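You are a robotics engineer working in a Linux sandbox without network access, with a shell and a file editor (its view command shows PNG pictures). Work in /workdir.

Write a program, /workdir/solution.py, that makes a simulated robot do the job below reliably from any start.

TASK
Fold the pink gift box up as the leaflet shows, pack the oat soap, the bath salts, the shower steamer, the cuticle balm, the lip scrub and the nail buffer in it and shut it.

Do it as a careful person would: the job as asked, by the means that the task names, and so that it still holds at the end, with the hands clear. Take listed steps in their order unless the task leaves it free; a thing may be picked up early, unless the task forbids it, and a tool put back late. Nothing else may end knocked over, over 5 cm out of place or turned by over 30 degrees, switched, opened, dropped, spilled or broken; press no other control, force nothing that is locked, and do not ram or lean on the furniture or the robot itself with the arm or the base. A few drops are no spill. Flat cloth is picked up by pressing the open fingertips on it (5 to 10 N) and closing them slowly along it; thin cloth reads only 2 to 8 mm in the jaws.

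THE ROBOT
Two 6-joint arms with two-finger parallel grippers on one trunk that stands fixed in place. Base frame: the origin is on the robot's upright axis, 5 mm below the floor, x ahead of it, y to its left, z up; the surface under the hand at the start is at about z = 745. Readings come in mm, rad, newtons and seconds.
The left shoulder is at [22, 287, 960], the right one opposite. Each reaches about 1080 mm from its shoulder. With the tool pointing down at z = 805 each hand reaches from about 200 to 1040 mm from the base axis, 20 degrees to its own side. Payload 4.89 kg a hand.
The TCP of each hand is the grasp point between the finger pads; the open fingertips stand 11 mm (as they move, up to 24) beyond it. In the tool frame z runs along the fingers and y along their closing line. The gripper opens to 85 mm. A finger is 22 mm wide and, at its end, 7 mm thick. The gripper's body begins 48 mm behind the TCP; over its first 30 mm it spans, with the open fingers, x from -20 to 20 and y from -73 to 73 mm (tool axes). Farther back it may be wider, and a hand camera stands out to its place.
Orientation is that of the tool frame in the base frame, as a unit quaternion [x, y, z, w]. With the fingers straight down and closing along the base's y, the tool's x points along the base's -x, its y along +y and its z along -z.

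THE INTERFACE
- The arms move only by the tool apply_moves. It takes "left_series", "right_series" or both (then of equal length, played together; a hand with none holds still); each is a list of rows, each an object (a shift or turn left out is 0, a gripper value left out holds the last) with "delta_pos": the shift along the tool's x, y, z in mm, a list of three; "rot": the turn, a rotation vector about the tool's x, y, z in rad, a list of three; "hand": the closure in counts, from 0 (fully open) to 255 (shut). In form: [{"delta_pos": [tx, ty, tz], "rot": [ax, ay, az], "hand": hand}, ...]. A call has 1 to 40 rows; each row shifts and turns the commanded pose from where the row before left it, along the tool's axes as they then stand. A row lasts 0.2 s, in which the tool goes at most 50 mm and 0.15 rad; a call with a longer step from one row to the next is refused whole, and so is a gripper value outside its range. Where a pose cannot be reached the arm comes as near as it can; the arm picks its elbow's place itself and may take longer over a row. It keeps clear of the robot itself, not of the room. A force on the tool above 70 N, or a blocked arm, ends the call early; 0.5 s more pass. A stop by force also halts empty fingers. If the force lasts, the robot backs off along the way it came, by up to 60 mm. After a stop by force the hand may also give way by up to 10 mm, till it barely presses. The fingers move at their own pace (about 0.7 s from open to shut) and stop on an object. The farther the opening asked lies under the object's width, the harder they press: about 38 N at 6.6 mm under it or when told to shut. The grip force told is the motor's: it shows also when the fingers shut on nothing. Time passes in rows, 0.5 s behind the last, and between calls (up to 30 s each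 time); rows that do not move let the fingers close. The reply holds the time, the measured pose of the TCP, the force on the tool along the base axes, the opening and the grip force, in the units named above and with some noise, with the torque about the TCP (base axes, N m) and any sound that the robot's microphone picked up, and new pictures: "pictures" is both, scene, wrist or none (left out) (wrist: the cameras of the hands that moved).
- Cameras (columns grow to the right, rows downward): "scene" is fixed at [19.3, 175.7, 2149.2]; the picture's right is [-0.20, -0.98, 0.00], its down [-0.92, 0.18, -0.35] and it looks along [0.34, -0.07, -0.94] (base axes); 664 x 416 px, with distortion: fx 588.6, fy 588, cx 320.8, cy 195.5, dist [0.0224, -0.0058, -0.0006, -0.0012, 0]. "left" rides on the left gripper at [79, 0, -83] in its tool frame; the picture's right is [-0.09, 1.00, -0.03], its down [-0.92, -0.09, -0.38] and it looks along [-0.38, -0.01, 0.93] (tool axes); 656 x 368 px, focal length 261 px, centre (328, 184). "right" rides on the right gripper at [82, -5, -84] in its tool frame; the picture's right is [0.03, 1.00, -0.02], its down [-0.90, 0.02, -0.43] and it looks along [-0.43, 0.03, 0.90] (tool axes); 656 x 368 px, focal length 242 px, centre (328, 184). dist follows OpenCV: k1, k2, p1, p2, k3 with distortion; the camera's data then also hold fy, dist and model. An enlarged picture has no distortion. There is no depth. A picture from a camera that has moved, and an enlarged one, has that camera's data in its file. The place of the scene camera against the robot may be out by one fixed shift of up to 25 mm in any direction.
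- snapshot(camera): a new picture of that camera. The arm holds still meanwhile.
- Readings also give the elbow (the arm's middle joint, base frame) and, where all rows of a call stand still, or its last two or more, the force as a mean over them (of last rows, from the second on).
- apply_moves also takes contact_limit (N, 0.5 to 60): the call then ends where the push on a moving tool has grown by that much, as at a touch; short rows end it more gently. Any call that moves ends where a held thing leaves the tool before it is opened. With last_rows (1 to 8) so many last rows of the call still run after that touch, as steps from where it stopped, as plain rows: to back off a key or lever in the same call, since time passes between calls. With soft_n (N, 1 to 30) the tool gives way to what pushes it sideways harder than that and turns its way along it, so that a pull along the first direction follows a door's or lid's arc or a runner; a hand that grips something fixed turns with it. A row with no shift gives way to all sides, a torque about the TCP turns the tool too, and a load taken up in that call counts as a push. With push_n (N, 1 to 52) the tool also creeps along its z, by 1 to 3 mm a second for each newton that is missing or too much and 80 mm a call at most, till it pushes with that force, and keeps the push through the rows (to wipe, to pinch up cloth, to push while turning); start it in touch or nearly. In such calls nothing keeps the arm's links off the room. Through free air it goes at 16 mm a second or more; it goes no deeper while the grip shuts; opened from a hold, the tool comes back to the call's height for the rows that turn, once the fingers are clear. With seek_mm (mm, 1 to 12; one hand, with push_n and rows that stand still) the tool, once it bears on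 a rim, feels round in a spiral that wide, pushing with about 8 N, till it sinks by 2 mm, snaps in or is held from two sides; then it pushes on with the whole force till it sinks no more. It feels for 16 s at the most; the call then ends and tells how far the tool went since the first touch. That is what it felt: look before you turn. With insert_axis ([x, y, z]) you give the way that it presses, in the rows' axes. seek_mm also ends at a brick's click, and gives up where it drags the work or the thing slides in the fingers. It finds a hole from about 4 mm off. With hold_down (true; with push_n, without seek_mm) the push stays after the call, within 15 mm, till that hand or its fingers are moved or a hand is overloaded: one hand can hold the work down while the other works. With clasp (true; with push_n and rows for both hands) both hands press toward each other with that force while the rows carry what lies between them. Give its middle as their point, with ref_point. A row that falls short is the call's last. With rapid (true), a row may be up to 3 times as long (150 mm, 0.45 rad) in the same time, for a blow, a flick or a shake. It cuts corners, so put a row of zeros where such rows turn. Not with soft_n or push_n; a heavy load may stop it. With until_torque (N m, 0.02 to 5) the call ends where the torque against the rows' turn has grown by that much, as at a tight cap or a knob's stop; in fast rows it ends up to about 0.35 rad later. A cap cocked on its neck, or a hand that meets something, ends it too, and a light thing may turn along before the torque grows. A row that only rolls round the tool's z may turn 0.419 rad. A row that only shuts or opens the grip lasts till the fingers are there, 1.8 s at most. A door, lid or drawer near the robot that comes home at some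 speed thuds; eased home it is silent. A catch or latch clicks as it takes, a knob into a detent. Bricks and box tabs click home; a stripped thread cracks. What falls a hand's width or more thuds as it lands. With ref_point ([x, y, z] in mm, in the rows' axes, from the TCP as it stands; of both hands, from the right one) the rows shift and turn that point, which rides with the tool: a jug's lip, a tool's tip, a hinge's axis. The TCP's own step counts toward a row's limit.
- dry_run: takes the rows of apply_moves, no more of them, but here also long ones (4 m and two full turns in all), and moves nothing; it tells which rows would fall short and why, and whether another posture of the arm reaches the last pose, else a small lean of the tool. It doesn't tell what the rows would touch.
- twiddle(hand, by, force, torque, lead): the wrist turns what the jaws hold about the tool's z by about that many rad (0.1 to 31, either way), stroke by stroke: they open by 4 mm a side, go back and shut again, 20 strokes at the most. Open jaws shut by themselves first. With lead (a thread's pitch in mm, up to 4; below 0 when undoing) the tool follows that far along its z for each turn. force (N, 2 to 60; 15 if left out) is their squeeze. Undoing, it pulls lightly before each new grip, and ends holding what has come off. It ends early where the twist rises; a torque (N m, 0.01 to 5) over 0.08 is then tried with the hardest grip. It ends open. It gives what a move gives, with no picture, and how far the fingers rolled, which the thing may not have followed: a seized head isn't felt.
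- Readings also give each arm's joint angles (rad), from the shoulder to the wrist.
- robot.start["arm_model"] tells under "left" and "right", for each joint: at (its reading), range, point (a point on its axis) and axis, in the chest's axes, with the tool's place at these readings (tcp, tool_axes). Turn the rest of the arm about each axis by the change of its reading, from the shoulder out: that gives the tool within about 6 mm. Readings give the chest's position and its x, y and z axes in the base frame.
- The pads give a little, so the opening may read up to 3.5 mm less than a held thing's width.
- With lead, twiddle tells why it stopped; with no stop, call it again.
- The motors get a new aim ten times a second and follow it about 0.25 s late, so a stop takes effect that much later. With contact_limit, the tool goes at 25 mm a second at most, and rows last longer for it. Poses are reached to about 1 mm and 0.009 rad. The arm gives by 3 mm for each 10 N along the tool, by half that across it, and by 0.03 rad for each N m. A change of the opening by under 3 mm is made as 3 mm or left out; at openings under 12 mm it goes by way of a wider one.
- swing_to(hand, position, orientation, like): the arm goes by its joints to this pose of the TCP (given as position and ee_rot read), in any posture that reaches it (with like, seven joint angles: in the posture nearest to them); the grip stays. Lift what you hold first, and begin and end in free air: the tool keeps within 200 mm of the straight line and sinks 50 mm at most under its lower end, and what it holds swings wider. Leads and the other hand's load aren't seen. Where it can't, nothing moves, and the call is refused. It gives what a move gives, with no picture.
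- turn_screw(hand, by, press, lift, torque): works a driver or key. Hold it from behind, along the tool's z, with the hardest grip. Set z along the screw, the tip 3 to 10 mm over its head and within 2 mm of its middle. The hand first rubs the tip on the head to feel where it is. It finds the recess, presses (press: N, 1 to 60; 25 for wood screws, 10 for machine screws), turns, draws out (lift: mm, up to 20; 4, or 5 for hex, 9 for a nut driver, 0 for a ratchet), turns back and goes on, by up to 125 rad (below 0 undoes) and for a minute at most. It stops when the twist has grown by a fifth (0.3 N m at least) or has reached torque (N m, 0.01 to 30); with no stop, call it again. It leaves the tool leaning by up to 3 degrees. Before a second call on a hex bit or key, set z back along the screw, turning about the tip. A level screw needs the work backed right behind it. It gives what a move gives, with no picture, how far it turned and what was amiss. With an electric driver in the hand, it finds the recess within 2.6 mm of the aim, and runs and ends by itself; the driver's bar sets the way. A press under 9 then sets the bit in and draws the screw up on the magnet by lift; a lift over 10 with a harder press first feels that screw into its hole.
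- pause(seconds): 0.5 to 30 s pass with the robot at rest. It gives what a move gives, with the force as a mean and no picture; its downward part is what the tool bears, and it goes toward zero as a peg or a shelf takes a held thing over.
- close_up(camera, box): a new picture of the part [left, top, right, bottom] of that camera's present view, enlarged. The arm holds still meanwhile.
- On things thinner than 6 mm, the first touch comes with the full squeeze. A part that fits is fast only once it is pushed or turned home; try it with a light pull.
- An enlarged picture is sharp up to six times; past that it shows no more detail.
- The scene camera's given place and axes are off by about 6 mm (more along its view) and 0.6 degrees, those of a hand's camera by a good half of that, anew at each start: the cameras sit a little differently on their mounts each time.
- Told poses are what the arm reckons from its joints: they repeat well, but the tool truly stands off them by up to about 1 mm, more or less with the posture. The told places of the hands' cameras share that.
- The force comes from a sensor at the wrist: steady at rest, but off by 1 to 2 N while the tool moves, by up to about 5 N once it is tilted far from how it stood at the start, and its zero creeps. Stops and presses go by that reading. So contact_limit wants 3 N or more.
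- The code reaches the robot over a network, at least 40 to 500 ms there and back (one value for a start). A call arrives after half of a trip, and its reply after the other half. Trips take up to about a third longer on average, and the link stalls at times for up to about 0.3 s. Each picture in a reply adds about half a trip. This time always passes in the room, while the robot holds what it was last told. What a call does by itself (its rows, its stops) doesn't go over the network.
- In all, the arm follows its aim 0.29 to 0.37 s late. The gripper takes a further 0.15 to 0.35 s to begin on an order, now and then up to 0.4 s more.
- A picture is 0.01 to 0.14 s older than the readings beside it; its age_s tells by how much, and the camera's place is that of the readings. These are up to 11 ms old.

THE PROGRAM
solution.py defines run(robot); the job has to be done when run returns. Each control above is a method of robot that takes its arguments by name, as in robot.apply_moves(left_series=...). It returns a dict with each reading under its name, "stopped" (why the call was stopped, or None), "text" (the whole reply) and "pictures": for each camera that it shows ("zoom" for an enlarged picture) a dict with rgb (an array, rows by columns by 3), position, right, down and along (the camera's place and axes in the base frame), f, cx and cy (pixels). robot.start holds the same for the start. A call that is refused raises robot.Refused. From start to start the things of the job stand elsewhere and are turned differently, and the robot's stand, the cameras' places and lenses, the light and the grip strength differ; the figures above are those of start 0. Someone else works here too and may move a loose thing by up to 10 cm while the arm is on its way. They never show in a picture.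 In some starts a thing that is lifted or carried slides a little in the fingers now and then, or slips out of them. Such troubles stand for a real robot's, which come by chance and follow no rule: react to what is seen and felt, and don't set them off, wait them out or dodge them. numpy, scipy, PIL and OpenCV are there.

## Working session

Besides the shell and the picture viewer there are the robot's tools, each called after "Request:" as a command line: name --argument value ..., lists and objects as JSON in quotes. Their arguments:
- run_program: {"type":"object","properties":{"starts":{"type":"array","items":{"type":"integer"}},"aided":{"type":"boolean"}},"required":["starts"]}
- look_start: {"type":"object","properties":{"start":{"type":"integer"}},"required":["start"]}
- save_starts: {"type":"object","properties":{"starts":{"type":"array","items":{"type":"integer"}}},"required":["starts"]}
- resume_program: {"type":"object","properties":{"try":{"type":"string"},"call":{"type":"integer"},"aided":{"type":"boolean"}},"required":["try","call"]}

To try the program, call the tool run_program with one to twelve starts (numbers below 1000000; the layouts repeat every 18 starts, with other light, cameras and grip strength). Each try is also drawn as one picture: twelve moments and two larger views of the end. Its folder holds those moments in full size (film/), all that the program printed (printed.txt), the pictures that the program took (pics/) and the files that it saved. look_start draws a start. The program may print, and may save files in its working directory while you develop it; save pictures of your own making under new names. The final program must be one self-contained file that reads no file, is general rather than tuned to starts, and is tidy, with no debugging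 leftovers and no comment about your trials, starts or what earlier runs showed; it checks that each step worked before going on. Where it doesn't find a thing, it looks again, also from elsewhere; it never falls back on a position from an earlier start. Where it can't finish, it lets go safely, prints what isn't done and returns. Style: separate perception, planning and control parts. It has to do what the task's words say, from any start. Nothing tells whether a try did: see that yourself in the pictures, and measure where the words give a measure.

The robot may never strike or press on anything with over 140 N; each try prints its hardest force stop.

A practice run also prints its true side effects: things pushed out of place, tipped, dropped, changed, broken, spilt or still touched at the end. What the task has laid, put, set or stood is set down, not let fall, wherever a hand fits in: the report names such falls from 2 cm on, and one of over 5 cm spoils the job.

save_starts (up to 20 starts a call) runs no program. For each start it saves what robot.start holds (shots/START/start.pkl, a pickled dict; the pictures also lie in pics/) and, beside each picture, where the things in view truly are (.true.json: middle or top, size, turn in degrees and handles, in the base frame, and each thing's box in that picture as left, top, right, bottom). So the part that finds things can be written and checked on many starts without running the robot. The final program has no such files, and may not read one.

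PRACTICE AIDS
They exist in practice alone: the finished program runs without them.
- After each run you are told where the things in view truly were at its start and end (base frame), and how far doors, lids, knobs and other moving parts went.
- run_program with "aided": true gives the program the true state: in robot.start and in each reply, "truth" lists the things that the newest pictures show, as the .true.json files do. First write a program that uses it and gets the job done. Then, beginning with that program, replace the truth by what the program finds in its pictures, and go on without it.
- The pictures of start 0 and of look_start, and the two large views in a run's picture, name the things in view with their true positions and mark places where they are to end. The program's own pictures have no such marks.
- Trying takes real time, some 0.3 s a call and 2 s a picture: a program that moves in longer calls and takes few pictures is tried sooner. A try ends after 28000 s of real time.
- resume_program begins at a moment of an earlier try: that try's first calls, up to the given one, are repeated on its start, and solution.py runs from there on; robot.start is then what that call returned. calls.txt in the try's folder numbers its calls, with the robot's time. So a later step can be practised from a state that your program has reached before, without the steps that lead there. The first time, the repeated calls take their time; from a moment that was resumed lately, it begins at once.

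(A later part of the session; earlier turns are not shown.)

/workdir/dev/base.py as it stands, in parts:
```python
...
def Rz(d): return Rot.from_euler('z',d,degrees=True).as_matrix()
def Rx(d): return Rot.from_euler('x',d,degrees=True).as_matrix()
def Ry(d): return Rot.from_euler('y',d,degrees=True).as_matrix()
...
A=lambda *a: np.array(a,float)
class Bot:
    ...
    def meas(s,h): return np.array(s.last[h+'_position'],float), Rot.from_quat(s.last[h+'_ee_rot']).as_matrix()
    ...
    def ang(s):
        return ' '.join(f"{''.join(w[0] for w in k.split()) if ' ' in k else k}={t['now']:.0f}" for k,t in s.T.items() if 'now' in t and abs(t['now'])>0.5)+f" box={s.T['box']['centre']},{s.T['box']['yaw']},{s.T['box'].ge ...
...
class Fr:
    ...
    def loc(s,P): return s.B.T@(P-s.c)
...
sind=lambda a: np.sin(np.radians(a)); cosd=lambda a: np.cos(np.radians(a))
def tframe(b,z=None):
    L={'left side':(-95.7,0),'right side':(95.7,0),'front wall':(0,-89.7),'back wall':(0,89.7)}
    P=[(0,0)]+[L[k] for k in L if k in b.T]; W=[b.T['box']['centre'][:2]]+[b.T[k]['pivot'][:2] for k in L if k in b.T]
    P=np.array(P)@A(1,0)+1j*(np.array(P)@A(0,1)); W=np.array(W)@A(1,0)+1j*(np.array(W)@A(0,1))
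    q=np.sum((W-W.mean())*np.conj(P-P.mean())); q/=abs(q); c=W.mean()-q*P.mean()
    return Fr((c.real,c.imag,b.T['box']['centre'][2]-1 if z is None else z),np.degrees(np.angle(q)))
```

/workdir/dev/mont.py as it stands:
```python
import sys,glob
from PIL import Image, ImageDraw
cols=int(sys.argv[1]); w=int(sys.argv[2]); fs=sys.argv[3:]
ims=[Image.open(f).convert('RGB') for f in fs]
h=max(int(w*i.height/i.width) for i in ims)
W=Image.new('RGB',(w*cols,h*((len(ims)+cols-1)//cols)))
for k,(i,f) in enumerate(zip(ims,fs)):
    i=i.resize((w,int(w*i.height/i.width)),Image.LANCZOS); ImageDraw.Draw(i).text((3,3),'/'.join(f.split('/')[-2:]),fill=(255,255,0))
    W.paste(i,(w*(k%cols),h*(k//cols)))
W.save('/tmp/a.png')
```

View /tmp/a.png

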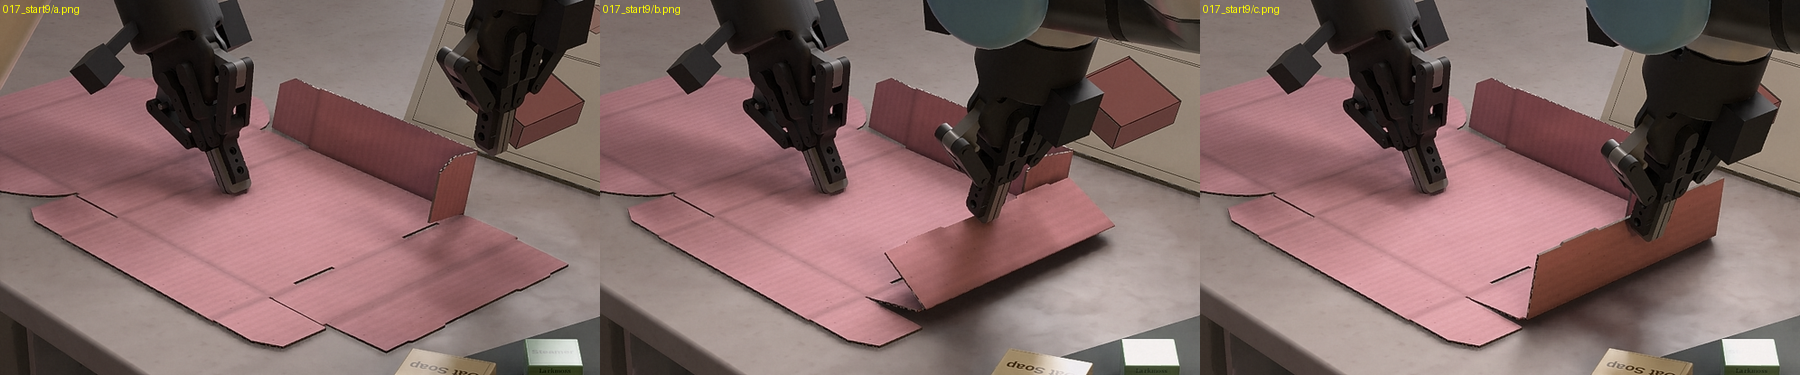

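```bash
cd /workdir && ls dev runs | head -80 && cat dev/base.py dev/prim.py dev/e2.py dev/mk.sh
```

```text
dev:
base.py
e1.py
e2.py
mk.sh
mont.py
prim.py

runs:
002_start3
003_start3
004_start3
005_start3
006_start3
007_start3
008_start3
009_start3
011_start9
012_start9
013_start9
014_start16
014_start9
015_start9
016_start9
017_start9
import numpy as np, cv2, pickle
from scipy.spatial.transform import Rotation as Rot
from PIL import Image
def Rz(d): return Rot.from_euler('z',d,degrees=True).as_matrix()
def Rx(d): return Rot.from_euler('x',d,degrees=True).as_matrix()
def Ry(d): return Rot.from_euler('y',d,degrees=True).as_matrix()
DOWN=np.diag([-1.,1,-1])
A=lambda *a: np.array(a,float)
class Bot:
    def __init__(s,robot):
        s.r=robot; s.last=robot.start; s.cmd={}; s.sync(); s.n=0
        s.T={}; s.upd()
    def upd(s):
        for t in s.last.get('truth') or []: s.T[t['name'].replace('pink gift ','').replace('box ','')]=t
    def meas(s,h): return np.array(s.last[h+'_position'],float), Rot.from_quat(s.last[h+'_ee_rot']).as_matrix()
    def sync(s):
        for h in ('left','right'): s.cmd[h]=s.meas(h)
    def F(s,h): return np.array(s.last[h+'_ft_force'])
    def go(s,left=None,right=None,v=45,w=0.14,gl=None,gr=None,wait=0,**kw):
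        """left/right: pose (p,R) or list of poses"""
        paths={h:(p if isinstance(p,list) else [p]) for h,p in (('left',left),('right',right)) if p is not None}
        g={'left':gl,'right':gr}
        m=max([len(p) for p in paths.values()]+[1])
        for h in g:
            if g[h] is not None and h not in paths: paths[h]=[s.cmd[h]]*m
        rows={h:[] for h in paths}; cur={h:s.cmd[h] for h in paths}
        for k in range(m):
            n=1; d={}
            for h in paths:
                p,R=paths[h][k][:2]; p0,R0=cur[h]
                rv=Rot.from_matrix(R0.T@R).as_rotvec(); d[h]=(np.array(p)-p0,rv)
                n=max(n,int(np.ceil(np.linalg.norm(d[h][0])/v)),int(np.ceil(np.linalg.norm(rv)/w)))
            for h in paths:
                p0,R0=cur[h]; dp,rv=d[h]
                for i in range(n):
                    Ri=R0@Rot.from_rotvec(rv*i/n).as_matrix()
                    row={'delta_pos':(Ri.T@dp/n).tolist(),'rot':(rv/n).tolist()}
                    if g[h] is not None: row['hand']=g[h]
                    if len(paths[h][k])>2: row['hand']=paths[h][k][2]
                    rows[h].append(row)
                cur[h]=(np.array(paths[h][k][0],float),paths[h][k][1])
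        for h in rows: rows[h]+=[{} for _ in range(wait)]
        N=len(next(iter(rows.values())))
        for i in range(0,N,40):
            k2=dict(kw)
            if i+40<N: k2.pop('pictures',None)
            s.last=s.r.apply_moves(**{h+'_series':rows[h][i:i+40] for h in rows},**k2); s.n+=1
            s.upd()
            if s.last['stopped']:
                s.sync()
                if 'contact_limit' not in kw: print('STOP',s.n,s.last['stopped'])
                return s.last
        for h in rows: s.cmd[h]=cur[h] if 'push_n' not in kw and 'soft_n' not in kw else s.meas(h)
        return s.last
    def snap(s,cam,name=None):
        r=s.r.snapshot(camera=cam); s.n+=1
        for t in r.get('truth') or []: s.T[t['name'].replace('pink gift ','').replace('box ','')]=t
        p=r['pictures'][cam]
        if name: pickle.dump(p,open(name+'.pkl','wb')); Image.fromarray(p['rgb']).save(name+'.png')
        return p
    def zoom(s,cam,box,name):
        r=s.r.close_up(camera=cam,box=[int(b) for b in box]); s.n+=1
        for t in r.get('truth') or []: s.T[t['name'].replace('pink gift ','').replace('box ','')]=t
        p=r['pictures']['zoom']; pickle.dump(p,open(name+'.pkl','wb')); Image.fromarray(p['rgb']).save(name+'.png')
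        return p
    def look(s,P,size,name):
        c=s.scene
        d=np.array(P)-c['position']; z=d@c['along']; u=c['cx']+c['f']*(d@c['right'])/z; v=c['cy']+c['f']*(d@c['down'])/z
        a=min(size/2*c['f']/z,330); b=a*416/664
        u=np.clip(u,a,664-a); v=np.clip(v,b,416-b)
        return s.zoom('scene',[u-a,v-b,u+a,v+b],name)
    def ang(s):
        return ' '.join(f"{''.join(w[0] for w in k.split()) if ' ' in k else k}={t['now']:.0f}" for k,t in s.T.items() if 'now' in t and abs(t['now'])>0.5)+f" box={s.T['box']['centre']},{s.T['box']['yaw']},{s.T['box'].get('tilt')}"
TIP=24.
def tipof(pose): return pose[0]+pose[1][:,2]*TIP
class Fr:
    def __init__(s,c,yaw): s.c=np.array(c,float); s.B=Rz(yaw)
    def __call__(s,p,R,off=(0,0,TIP),g=None):
        Rw=s.B@R@DOWN
        r=(s.c+s.B@A(*p)-Rw@A(*off),Rw)
        return r if g is None else r+(g,)
    def loc(s,P): return s.B.T@(P-s.c)
    def w(s,*p): return s.c+s.B@A(*p)
def rep(b,f,tag=''):
    o=f'{b.n} {tag} '
    for h in ('left','right'):
        o+=f"{h[0].upper()}{np.round(f.loc(tipof(b.meas(h))),1).tolist()} F{np.round(f.B.T@b.F(h),1).tolist()} "
    snd=[l for l in b.last['text'].split('\n') if 'sound' in l or 'hear' in l]
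    print((o+b.ang()).replace(', ',','),*snd)
def rp(b,f,h,tag=''):
    snd=[l for l in b.last['text'].split('\n') if 'sound' in l or 'hear' in l]
    print(f"{b.n} {tag} {np.round(f.loc(tipof(b.meas(h))),1).tolist()} F{np.round(f.B.T@b.F(h),1).tolist()} {b.ang().split(' box')[0]}".replace(', ',','),*snd)
np.set_printoptions(suppress=True,precision=1,linewidth=200)
sind=lambda a: np.sin(np.radians(a)); cosd=lambda a: np.cos(np.radians(a))
def tframe(b,z=None):
    L={'left side':(-95.7,0),'right side':(95.7,0),'front wall':(0,-89.7),'back wall':(0,89.7)}
    P=[(0,0)]+[L[k] for k in L if k in b.T]; W=[b.T['box']['centre'][:2]]+[b.T[k]['pivot'][:2] for k in L if k in b.T]
    P=np.array(P)@A(1,0)+1j*(np.array(P)@A(0,1)); W=np.array(W)@A(1,0)+1j*(np.array(W)@A(0,1))
    q=np.sum((W-W.mean())*np.conj(P-P.mean())); q/=abs(q); c=W.mean()-q*P.mean()
    return Fr((c.real,c.imag,b.T['box']['centre'][2]-1 if z is None else z),np.degrees(np.angle(q)))
def hold(b,f,h,xy,R,zc):
    b.go(**{h:[f((*xy,90),R),f((*xy,zc+4),R)]})
    b.go(**{h:[f((*xy,zc-1),R),f((*xy,zc-5),R),f((*xy,zc-9),R),f((*xy,zc-13),R)]},v=2.6)
RH=Rx(35)@Rz(-90); LH=Rx(-30)
def lift(b,h,hinge,yaw,r,flip,key,tilt=5):
    f=tframe(b); Q=Rz(yaw); off=(11 if flip else -11,0,24)
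    P=lambda x,z,t=tilt: f(A(*hinge,0)+Q@A(x,0,z),Q@Ry(t)@Rz(180*flip),off)
    go=lambda path,**k: b.go(**{h:path},**k)
    Fx=lambda: -(Q.T@f.B.T@b.F(h))[0]
    go([P(-r-5,70),P(-r-5,5)]); rr=r-3.5; z=-1
    for k in range(4):
        go([P(-r-4,5),P(-r-4,2.5),P(-r-4,.7),P(-r-4,z),P(-r,z),P(-rr,z),P(-rr,z),P(-rr,1.5),P(-rr,4),P(-rr*cosd(9),8),P(-rr*cosd(15),13)])
        print(b.n,key,'pick',round(Fx(),1),b.T[key]['now'])
        if Fx()>2: break
    for k in range(3):
        go([P(-r-3,10),P(-r-3,3),P(-r-3,1),P(-r-3,0),P(-rr,0),P(-rr,3)]+[P(-rr*cosd(a),rr*sind(a)) for a in (10,20,30,40,50)])
        print(b.n,key,'arc',round(Fx(),1),b.T[key]['now'])
        if Fx()>2: break
    return P,go,f
def over(b,h,hinge,yaw,r,flip,key,amax,wait=3):
    P,go,f=lift(b,h,hinge,yaw,r,flip,key); d=r-11
    go([P(-d*cosd(a)-.8*sind(a),.8+d*sind(a)-.8*cosd(a)) for a in np.linspace(70,amax,6)],wait=wait); rp(b,f,h,'over')
    go([P(d*.5,d),P(-10,r+12)]); rp(b,f,h,'off')
def ear(b,h,sx,sy,R,amax,z=22,wait=2):
    f=tframe(b); H=A(sx*99,sy*87,z); Rt=R@DOWN
    def P(a,d=40):
        e=A(-sx*sind(a),sy*cosd(a),0); n=A(sx*cosd(a),sy*sind(a),0); t=np.abs(Rt.T@n)
        return f(H+d*e+n*(.8+max(11*t[0]+7*t[1],7*t[0]+14*t[1])),R)
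    up=lambda p:(p[0]+A(0,0,50),p[1])
    b.go(**{h:[up(P(-22)),P(-22)]})
    b.go(**{h:[P(a) for a in np.linspace(0,amax,8)]},wait=wait); rp(b,f,h,'ear')
    b.go(**{h:[P(a) for a in (amax-30,90,60,45)]+[up(P(45))]}); rp(b,f,h,'off')
def run(robot):
    b=Bot(robot); b.scene=robot.start['pictures']['scene']
    f=tframe(b)
    b.go(right=f((0,-50,120),RH),left=f((0,120,260),Rz(0)),gr=255,gl=255,pictures='both')
    hold(b,f,'right',(0,-50),RH,8)
    over(b,'left',(-95.7,45),0,52.3,0,'left side',155)
    over(b,'left',(95.7,45),180,52.3,1,'right side',155)
    b.go(right=f((0,-70,90),RH))
    hold(b,f,'left',(0,60),LH,4)
    R=Rx(10)@Rz(-90)
    ear(b,'right',-1,-1,R,150); ear(b,'right',1,-1,R,150)
    b.look(f.w(0,0,30),450,'a')
    P,go,f=lift(b,'right',(0,-144),90,52.3,1,'inner wall')
    go([P(-22,52,0),P(-5,64,-7),P(15,72,-15),P(35,62,-20),P(45,46,-20),P(53,42,-20)],wait=3); rp(b,f,'right','front')
    b.look(f.w(0,0,30),450,'b')
    go([P(30,40,-20),P(-10,50,-20)]); rp(b,f,'right','off')
    b.look(f.w(0,0,30),450,'c')
#!/bin/bash
cd /workdir/dev; cat "$@" > ../solution.py
```

View /workdir/start0/pics/000_scene.png

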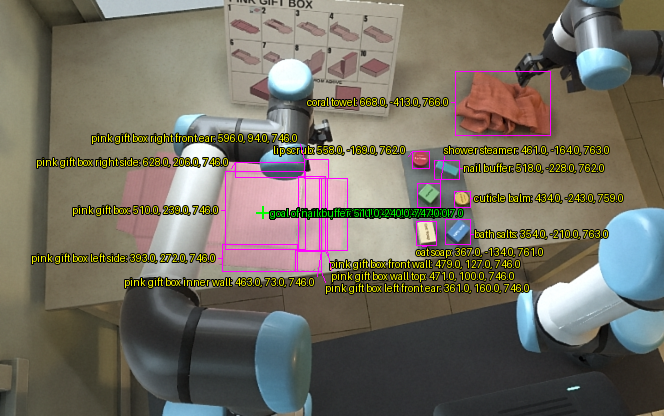

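View /workdir/start0/pics/000_left.png

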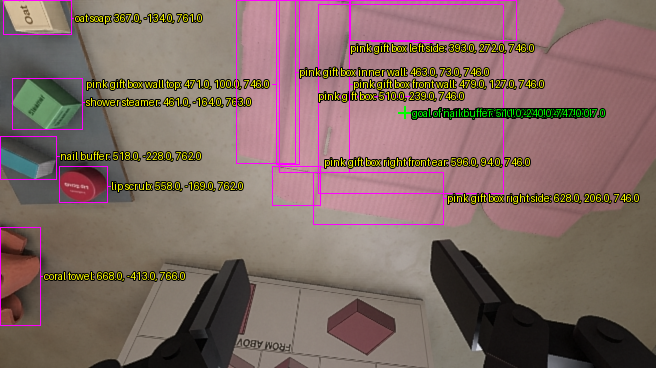

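```bash
cd /workdir && ls runs/017_start9 runs/017_start9/film && cat runs/017_start9/printed.txt | tail -40; python3 dev/mont.py 2 660 runs/017_start9/a.png runs/017_start9/b.png runs/017_start9/c.png; ls shots/0 shots/0/pics; cat shots/0/pics/*left.true.json | head -c 3500
```

```text
runs/017_start9:
a.pkl
a.png
b.pkl
b.png
c.pkl
c.png
calls.txt
film
film.png
pics
printed.txt
solution.py

runs/017_start9/film:
00_0s.png
01_4s.png
02_17s.png
03_23s.png
04_29s.png
05_41s.png
06_47s.png
07_59s.png
08_66s.png
09_73s.png
10_86s.png
11_89s.png
5 left side pick 0.6 0.1
6 left side pick 0.3 0.0
7 left side pick 0.1 0.0
8 left side pick 0.6 0.0
9 left side arc 0.1 0.7
10 left side arc 0.6 0.1
11 left side arc -0.1 1.1
12 over [-70.2,44.6,20.2] F[-0.7,-0.1,-0.1] ls=1
13 off [-117.6,45.3,65.9] F[0.1,0.5,-0.2] ls=1
15 right side pick 7.7 15.1
16 right side arc 0.3 0.0
17 right side arc 0.6 5.0
18 right side arc 3.3 52.8
19 over [71.5,45.0,23.7] F[5.8,-0.6,8.0] ls=1 rfe=-24 rs=149 rbe=-24
20 off [115.8,44.9,65.7] F[-0.3,0.1,0.2] ls=1 rfe=-8 rs=77 rbe=-8
25 ear [-65.3,-60.1,22.9] F[0.6,0.2,1.3] ls=1 rfe=-8 rs=77 rbe=-8
26 off [-81.4,-126.8,72.7] F[0.9,0.2,0.4] ls=1 rfe=-8 rs=77 rbe=-8
28 ear [64.6,-60.9,22.5] F[0.4,1.1,1.0] ls=1 rfe=141 rs=76 rbe=-8
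29 off [81.7,-126.5,72.6] F[0.6,0.8,0.7] ls=1 rfe=73 rs=74 rbe=-8
32 inner wall pick 10.4 6.7
33 inner wall arc 6.6 37.2
34 front [-0.2,-101.5,38.6] F[0.5,-1.0,2.0] ls=1 fw=11 wt=13 iw=126 rfe=80 rs=76 rbe=-8
36 off [-0.1,-164.1,46.7] F[0.9,0.5,1.0] ls=1 fw=5 wt=4 iw=72 rfe=73 rs=76 rbe=-8
shots/0:
pics
start.pkl

shots/0/pics:
000_left.json
000_left.png
000_left.true.json
000_right.json
000_right.png
000_right.true.json
000_scene.json
000_scene.png
000_scene.true.json
{"time_s": 0.0, "things": [{"name": "pink gift box", "centre": [510.0, 239.0, 746.0], "size": [192.0, 179.0, 2.0], "yaw": -16.0, "tilt": 0, "foot_top_z": [745.0, 747.0], "box": [318, 4, 503, 193]}, {"name": "oat soap", "centre": [367.0, -134.0, 761.0], "size": [37.0, 52.0, 21.0], "yaw": 87.0, "tilt": 0, "foot_top_z": [751.0, 772.0], "box": [3, 0, 71, 34]}, {"name": "pink gift box inside", "top": [511.0, 240.0, 747.0], "size": [166.0, 146.0], "yaw": -16.0}, {"name": "bath salts", "centre": [354.0, -210.0, 763.0], "size": [34.0, 48.0, 24.0], "yaw": 35.0, "tilt": 0, "foot_top_z": [751.0, 775.0]}, {"name": "shower steamer", "centre": [461.0, -164.0, 763.0], "size": [38.0, 38.0, 26.0], "yaw": 127.0, "tilt": 0, "foot_top_z": [751.0, 776.0], "box": [12, 78, 82, 129]}, {"name": "cuticle balm", "centre": [434.0, -243.0, 759.0], "size": [37.0, 37.0, 18.0], "yaw": 178.0, "tilt": 0, "foot_top_z": [751.0, 768.0]}, {"name": "lip scrub", "centre": [558.0, -169.0, 762.0], "size": [41.0, 41.0, 22.0], "yaw": -105.0, "tilt": 0, "foot_top_z": [751.0, 773.0], "box": [59, 166, 107, 202]}, {"name": "nail buffer", "centre": [518.0, -228.0, 762.0], "size": [22.0, 56.0, 23.0], "yaw": 142.0, "tilt": 0, "foot_top_z": [751.0, 774.0], "box": [0, 136, 56, 179]}, {"name": "pink gift box front wall", "centre": [479.0, 127.0, 746.0], "moves":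 "turns", "axis": [-0.96, 0.27, 0.0], "pivot": [486.0, 153.0, 746.0], "now": -0.0, "shut_open": [90.0, 0.0], "box": [279, 0, 349, 172]}, {"name": "pink gift box right front ear", "centre": [596.0, 94.0, 746.0], "handles": [[585.0, 73.0, 746.0]], "moves": "turns", "axis": [-0.96, 0.27, 0.0], "pivot": [604.0, 122.0, 746.0], "now": -0.0, "shut_open": [90.0, 0.0], "box": [272, 166, 320, 205]}, {"name": "pink gift box wall top", "centre": [471.0, 100.0, 746.0], "moves": "turns", "axis": [-0.96, 0.27, 0.0], "pivot": [472.0, 103.0, 746.0], "now": -0.0, "shut_open": [90.0, 0.0], "box": [276, 0, 299, 164]}, {"name": "pink gift box inner wall", "centre": [463.0, 73.0, 746.0], "handles": [[459.0, 56.0, 746.0]], "moves": "turns", "axis": [-0.96, 0.27, 0.0], "pivot": [470.0, 98.0, 746.0], "now": 0.0, "shut_open": [90.0, 0.0], "box": [236, 0, 295, 163]}, {"name": "pink gift box right side", "centre": [628.0, 206.0, 746.0], "moves": "turns", "axis": [-0.27, -0.96, 0.0], "pivot": [603.0, 213.0, 746.0], "now": 0.0, "shut_open": [90.0, 0.0], "box": [313, 172, 443, 224]}, {"name": "coral towel", "centre": [668.0, -413.0, 766.0], "corners": [[561.0, -520.0, 752.0], [642.0, -542.0, 750.0], [776.0, -379.0, 761.0], [636.0, -297.0, 751.0]], "top_z": 799.0, "own_corners": [[636.0, -297.0, 751.0], [589.0, -402.0, 751.0], [561.0, -520.0, 752.0], [666.0, -319.0, 787.0]], "lies_open": 0.29, "box": [0, 227, 40, 325]}, {"name": "pink gift box left front ear", "centre": [361.0, 160.0, 746.0], "handles": [[365.0, 135.0, 746.0]], "moves": "turns", "axis": [-0.96, 0.27, 0.0], "pivot": [369.0, 188.0, 746.0], "now": -0.0, "shut_open": [90.0, 0.0]}, {"name": "pink gift box left side", "centre": [393.0, 272.0, 746.0], "moves": "turns", "axis": [0.27, 0.96, 0.0], "pivot": [418.0, 265.0, 746.0], "now": 0.0, "shut_open":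 [90.0, 0.0], "box": [350, 0, 516, 40]}]}
```

View /tmp/a.png

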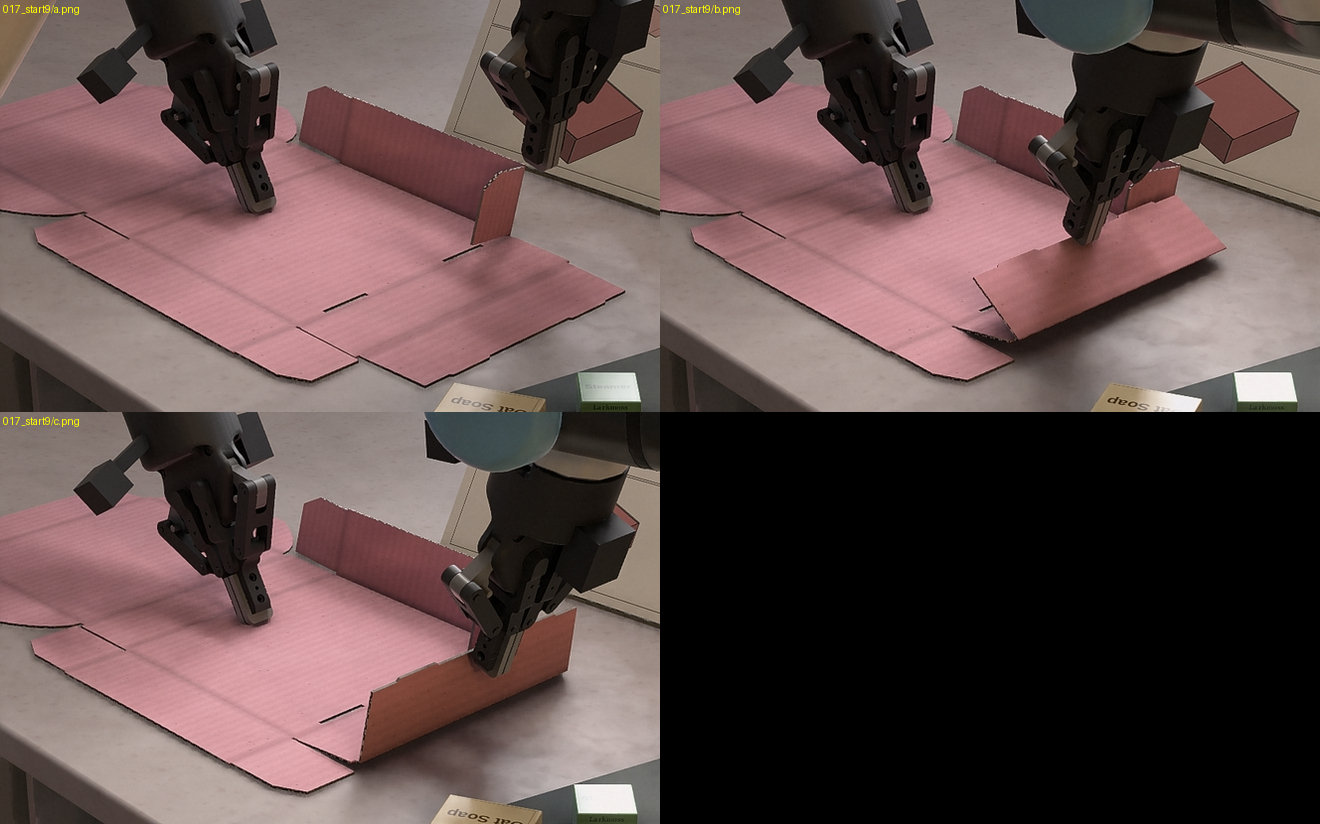

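```bash
cd /workdir && cat > dev/prim.py <<'EOF'
def hold(b,f,h,xy,R,zc):
    b.go(**{h:[f((*xy,90),R),f((*xy,zc+4),R)]})
    b.go(**{h:[f((*xy,zc-1),R),f((*xy,zc-5),R),f((*xy,zc-9),R),f((*xy,zc-13),R)]},v=2.6)
RH=Rx(35)@Rz(-90); LH=Rx(-30)
PAR=dict(tilt=5,F=6,press=0)
def lift(b,h,hinge,yaw,r,flip,key,steps=(4,10,20,32,45),tries=4,verbose=True):
    tilt=PAR['tilt']; Ft=PAR['F']
    f=tframe(b); Q=Rz(yaw); off=A(11 if flip else -11,0,24)
    P=lambda x,z,t=tilt: f(A(*hinge,0)+Q@A(x,0,z),Q@Ry(t)@Rz(180*flip),off)
    go=lambda path,**k: b.go(**{h:path},**k)
    def M():
        p,R=b.meas(h); return (Q.T@(f.loc(p+R@off)-A(*hinge,0)))[[0,2]]
    go([P(-r-6,70),P(-r-6,4)],wait=2); F0=b.F(h)
    def F():
        v=Q.T@f.B.T@(b.F(h)-F0); return A(-v[0],v[2])
    o=''
    def log(t):
        nonlocal o
        o+=f" {t}{F()[0]:.0f},{F()[1]:.0f}@{M()[1]:.1f}>{b.T[key]['now']:.0f}"
    z=-1.5; ok=False
    for k in range(tries):
        x=-r-4
        go([P(x-2,M()[1]),P(x-2,4)]); go([P(x,z)],v=2.5)
        for i in range(4):
            if F()[1]>1: break
            z-=1; go([P(x,z)])
        log('d')
        z+=(F()[1]-1.5)/3.3; x=-r+1
        for i in range(6):
            go([P(x,z)],v=2.5); fx,fz=F(); 
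            e=Ft-(fx-0.6*max(fz,0))
            if e<1.5 and fz<4: break
            x+=np.clip(e/4,-1,1.5); z+=(fz-1.5)/3.3*(0.8 if fz>1.5 else .3)
        log(f'p{i}:')
        if PAR['press']:
            go([P(x,z-PAR['press'])],v=2.5); log('P')
        H=M()+A(r,0); c=A(x,z)-H; a0=0
        for a in steps:
            pts=[]
            fx,fz=F(); fr=fx*cosd(a0)+fz*sind(a0); corr=np.clip((Ft-fr)/4,-1.5,1.5) if a0 else 0
            n=max(2,int((a-a0)/4))
            for u in np.linspace(0,1,n+1)[1:]:
                d=(a-a0)*u; q=A(c[0]*cosd(d)+c[1]*sind(d),-c[0]*sind(d)+c[1]*cosd(d)); q*=1-corr*u/np.linalg.norm(q); pts.append(P(*(H+q)))
            c=q; a0=a; go(pts); log('')
            fx,fz=F(); ok=fx*cosd(a)+fz*sind(a)>1.5 or fx>1.2
            if not ok: break
        if verbose: print(b.n,key,'OK' if ok else 'FAIL',o)
        o=''
        if ok: break
    return P,go,f
EOF
cat > dev/e2.py <<'EOF'
def run(robot):
    b=Bot(robot); b.scene=robot.start['pictures']['scene']
    c=b.T['box']['centre'][0]
    PAR.update({640:dict(tilt=5,F=6,press=0),603:dict(tilt=5,F=6,press=4),597:dict(tilt=2,F=4.5,press=0),502:dict(tilt=8,F=8,press=0),467:dict(tilt=5,F=6,press=0),471:dict(tilt=5,F=6,press=4)}[int(c)]); print(PAR)
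    f=tframe(b)
    b.go(right=f((0,-50,120),RH),left=f((0,120,260),Rz(0)),gr=255,gl=255,pictures='both')
    hold(b,f,'right',(0,-50),RH,8)
    P,go,f=lift(b,'left',(-95.7,45),0,52.3,0,'left side'); go([P(-60,70)])
    P,go,f=lift(b,'left',(95.7,45),180,52.3,1,'right side'); go([P(-60,70)])
    P,go,f=lift(b,'left',(0,313.5),-90,44.5,0,'lid flap'); go([P(-60,70)])
    b.go(right=f((0,-70,90),RH))
    hold(b,f,'left',(0,60),LH,4)
    P,go,f=lift(b,'right',(0,-144),90,52.3,1,'inner wall'); go([P(-60,70)])
    print(b.ang())
EOF
dev/mk.sh base.py prim.py e2.py
```

```text
(no output)
```

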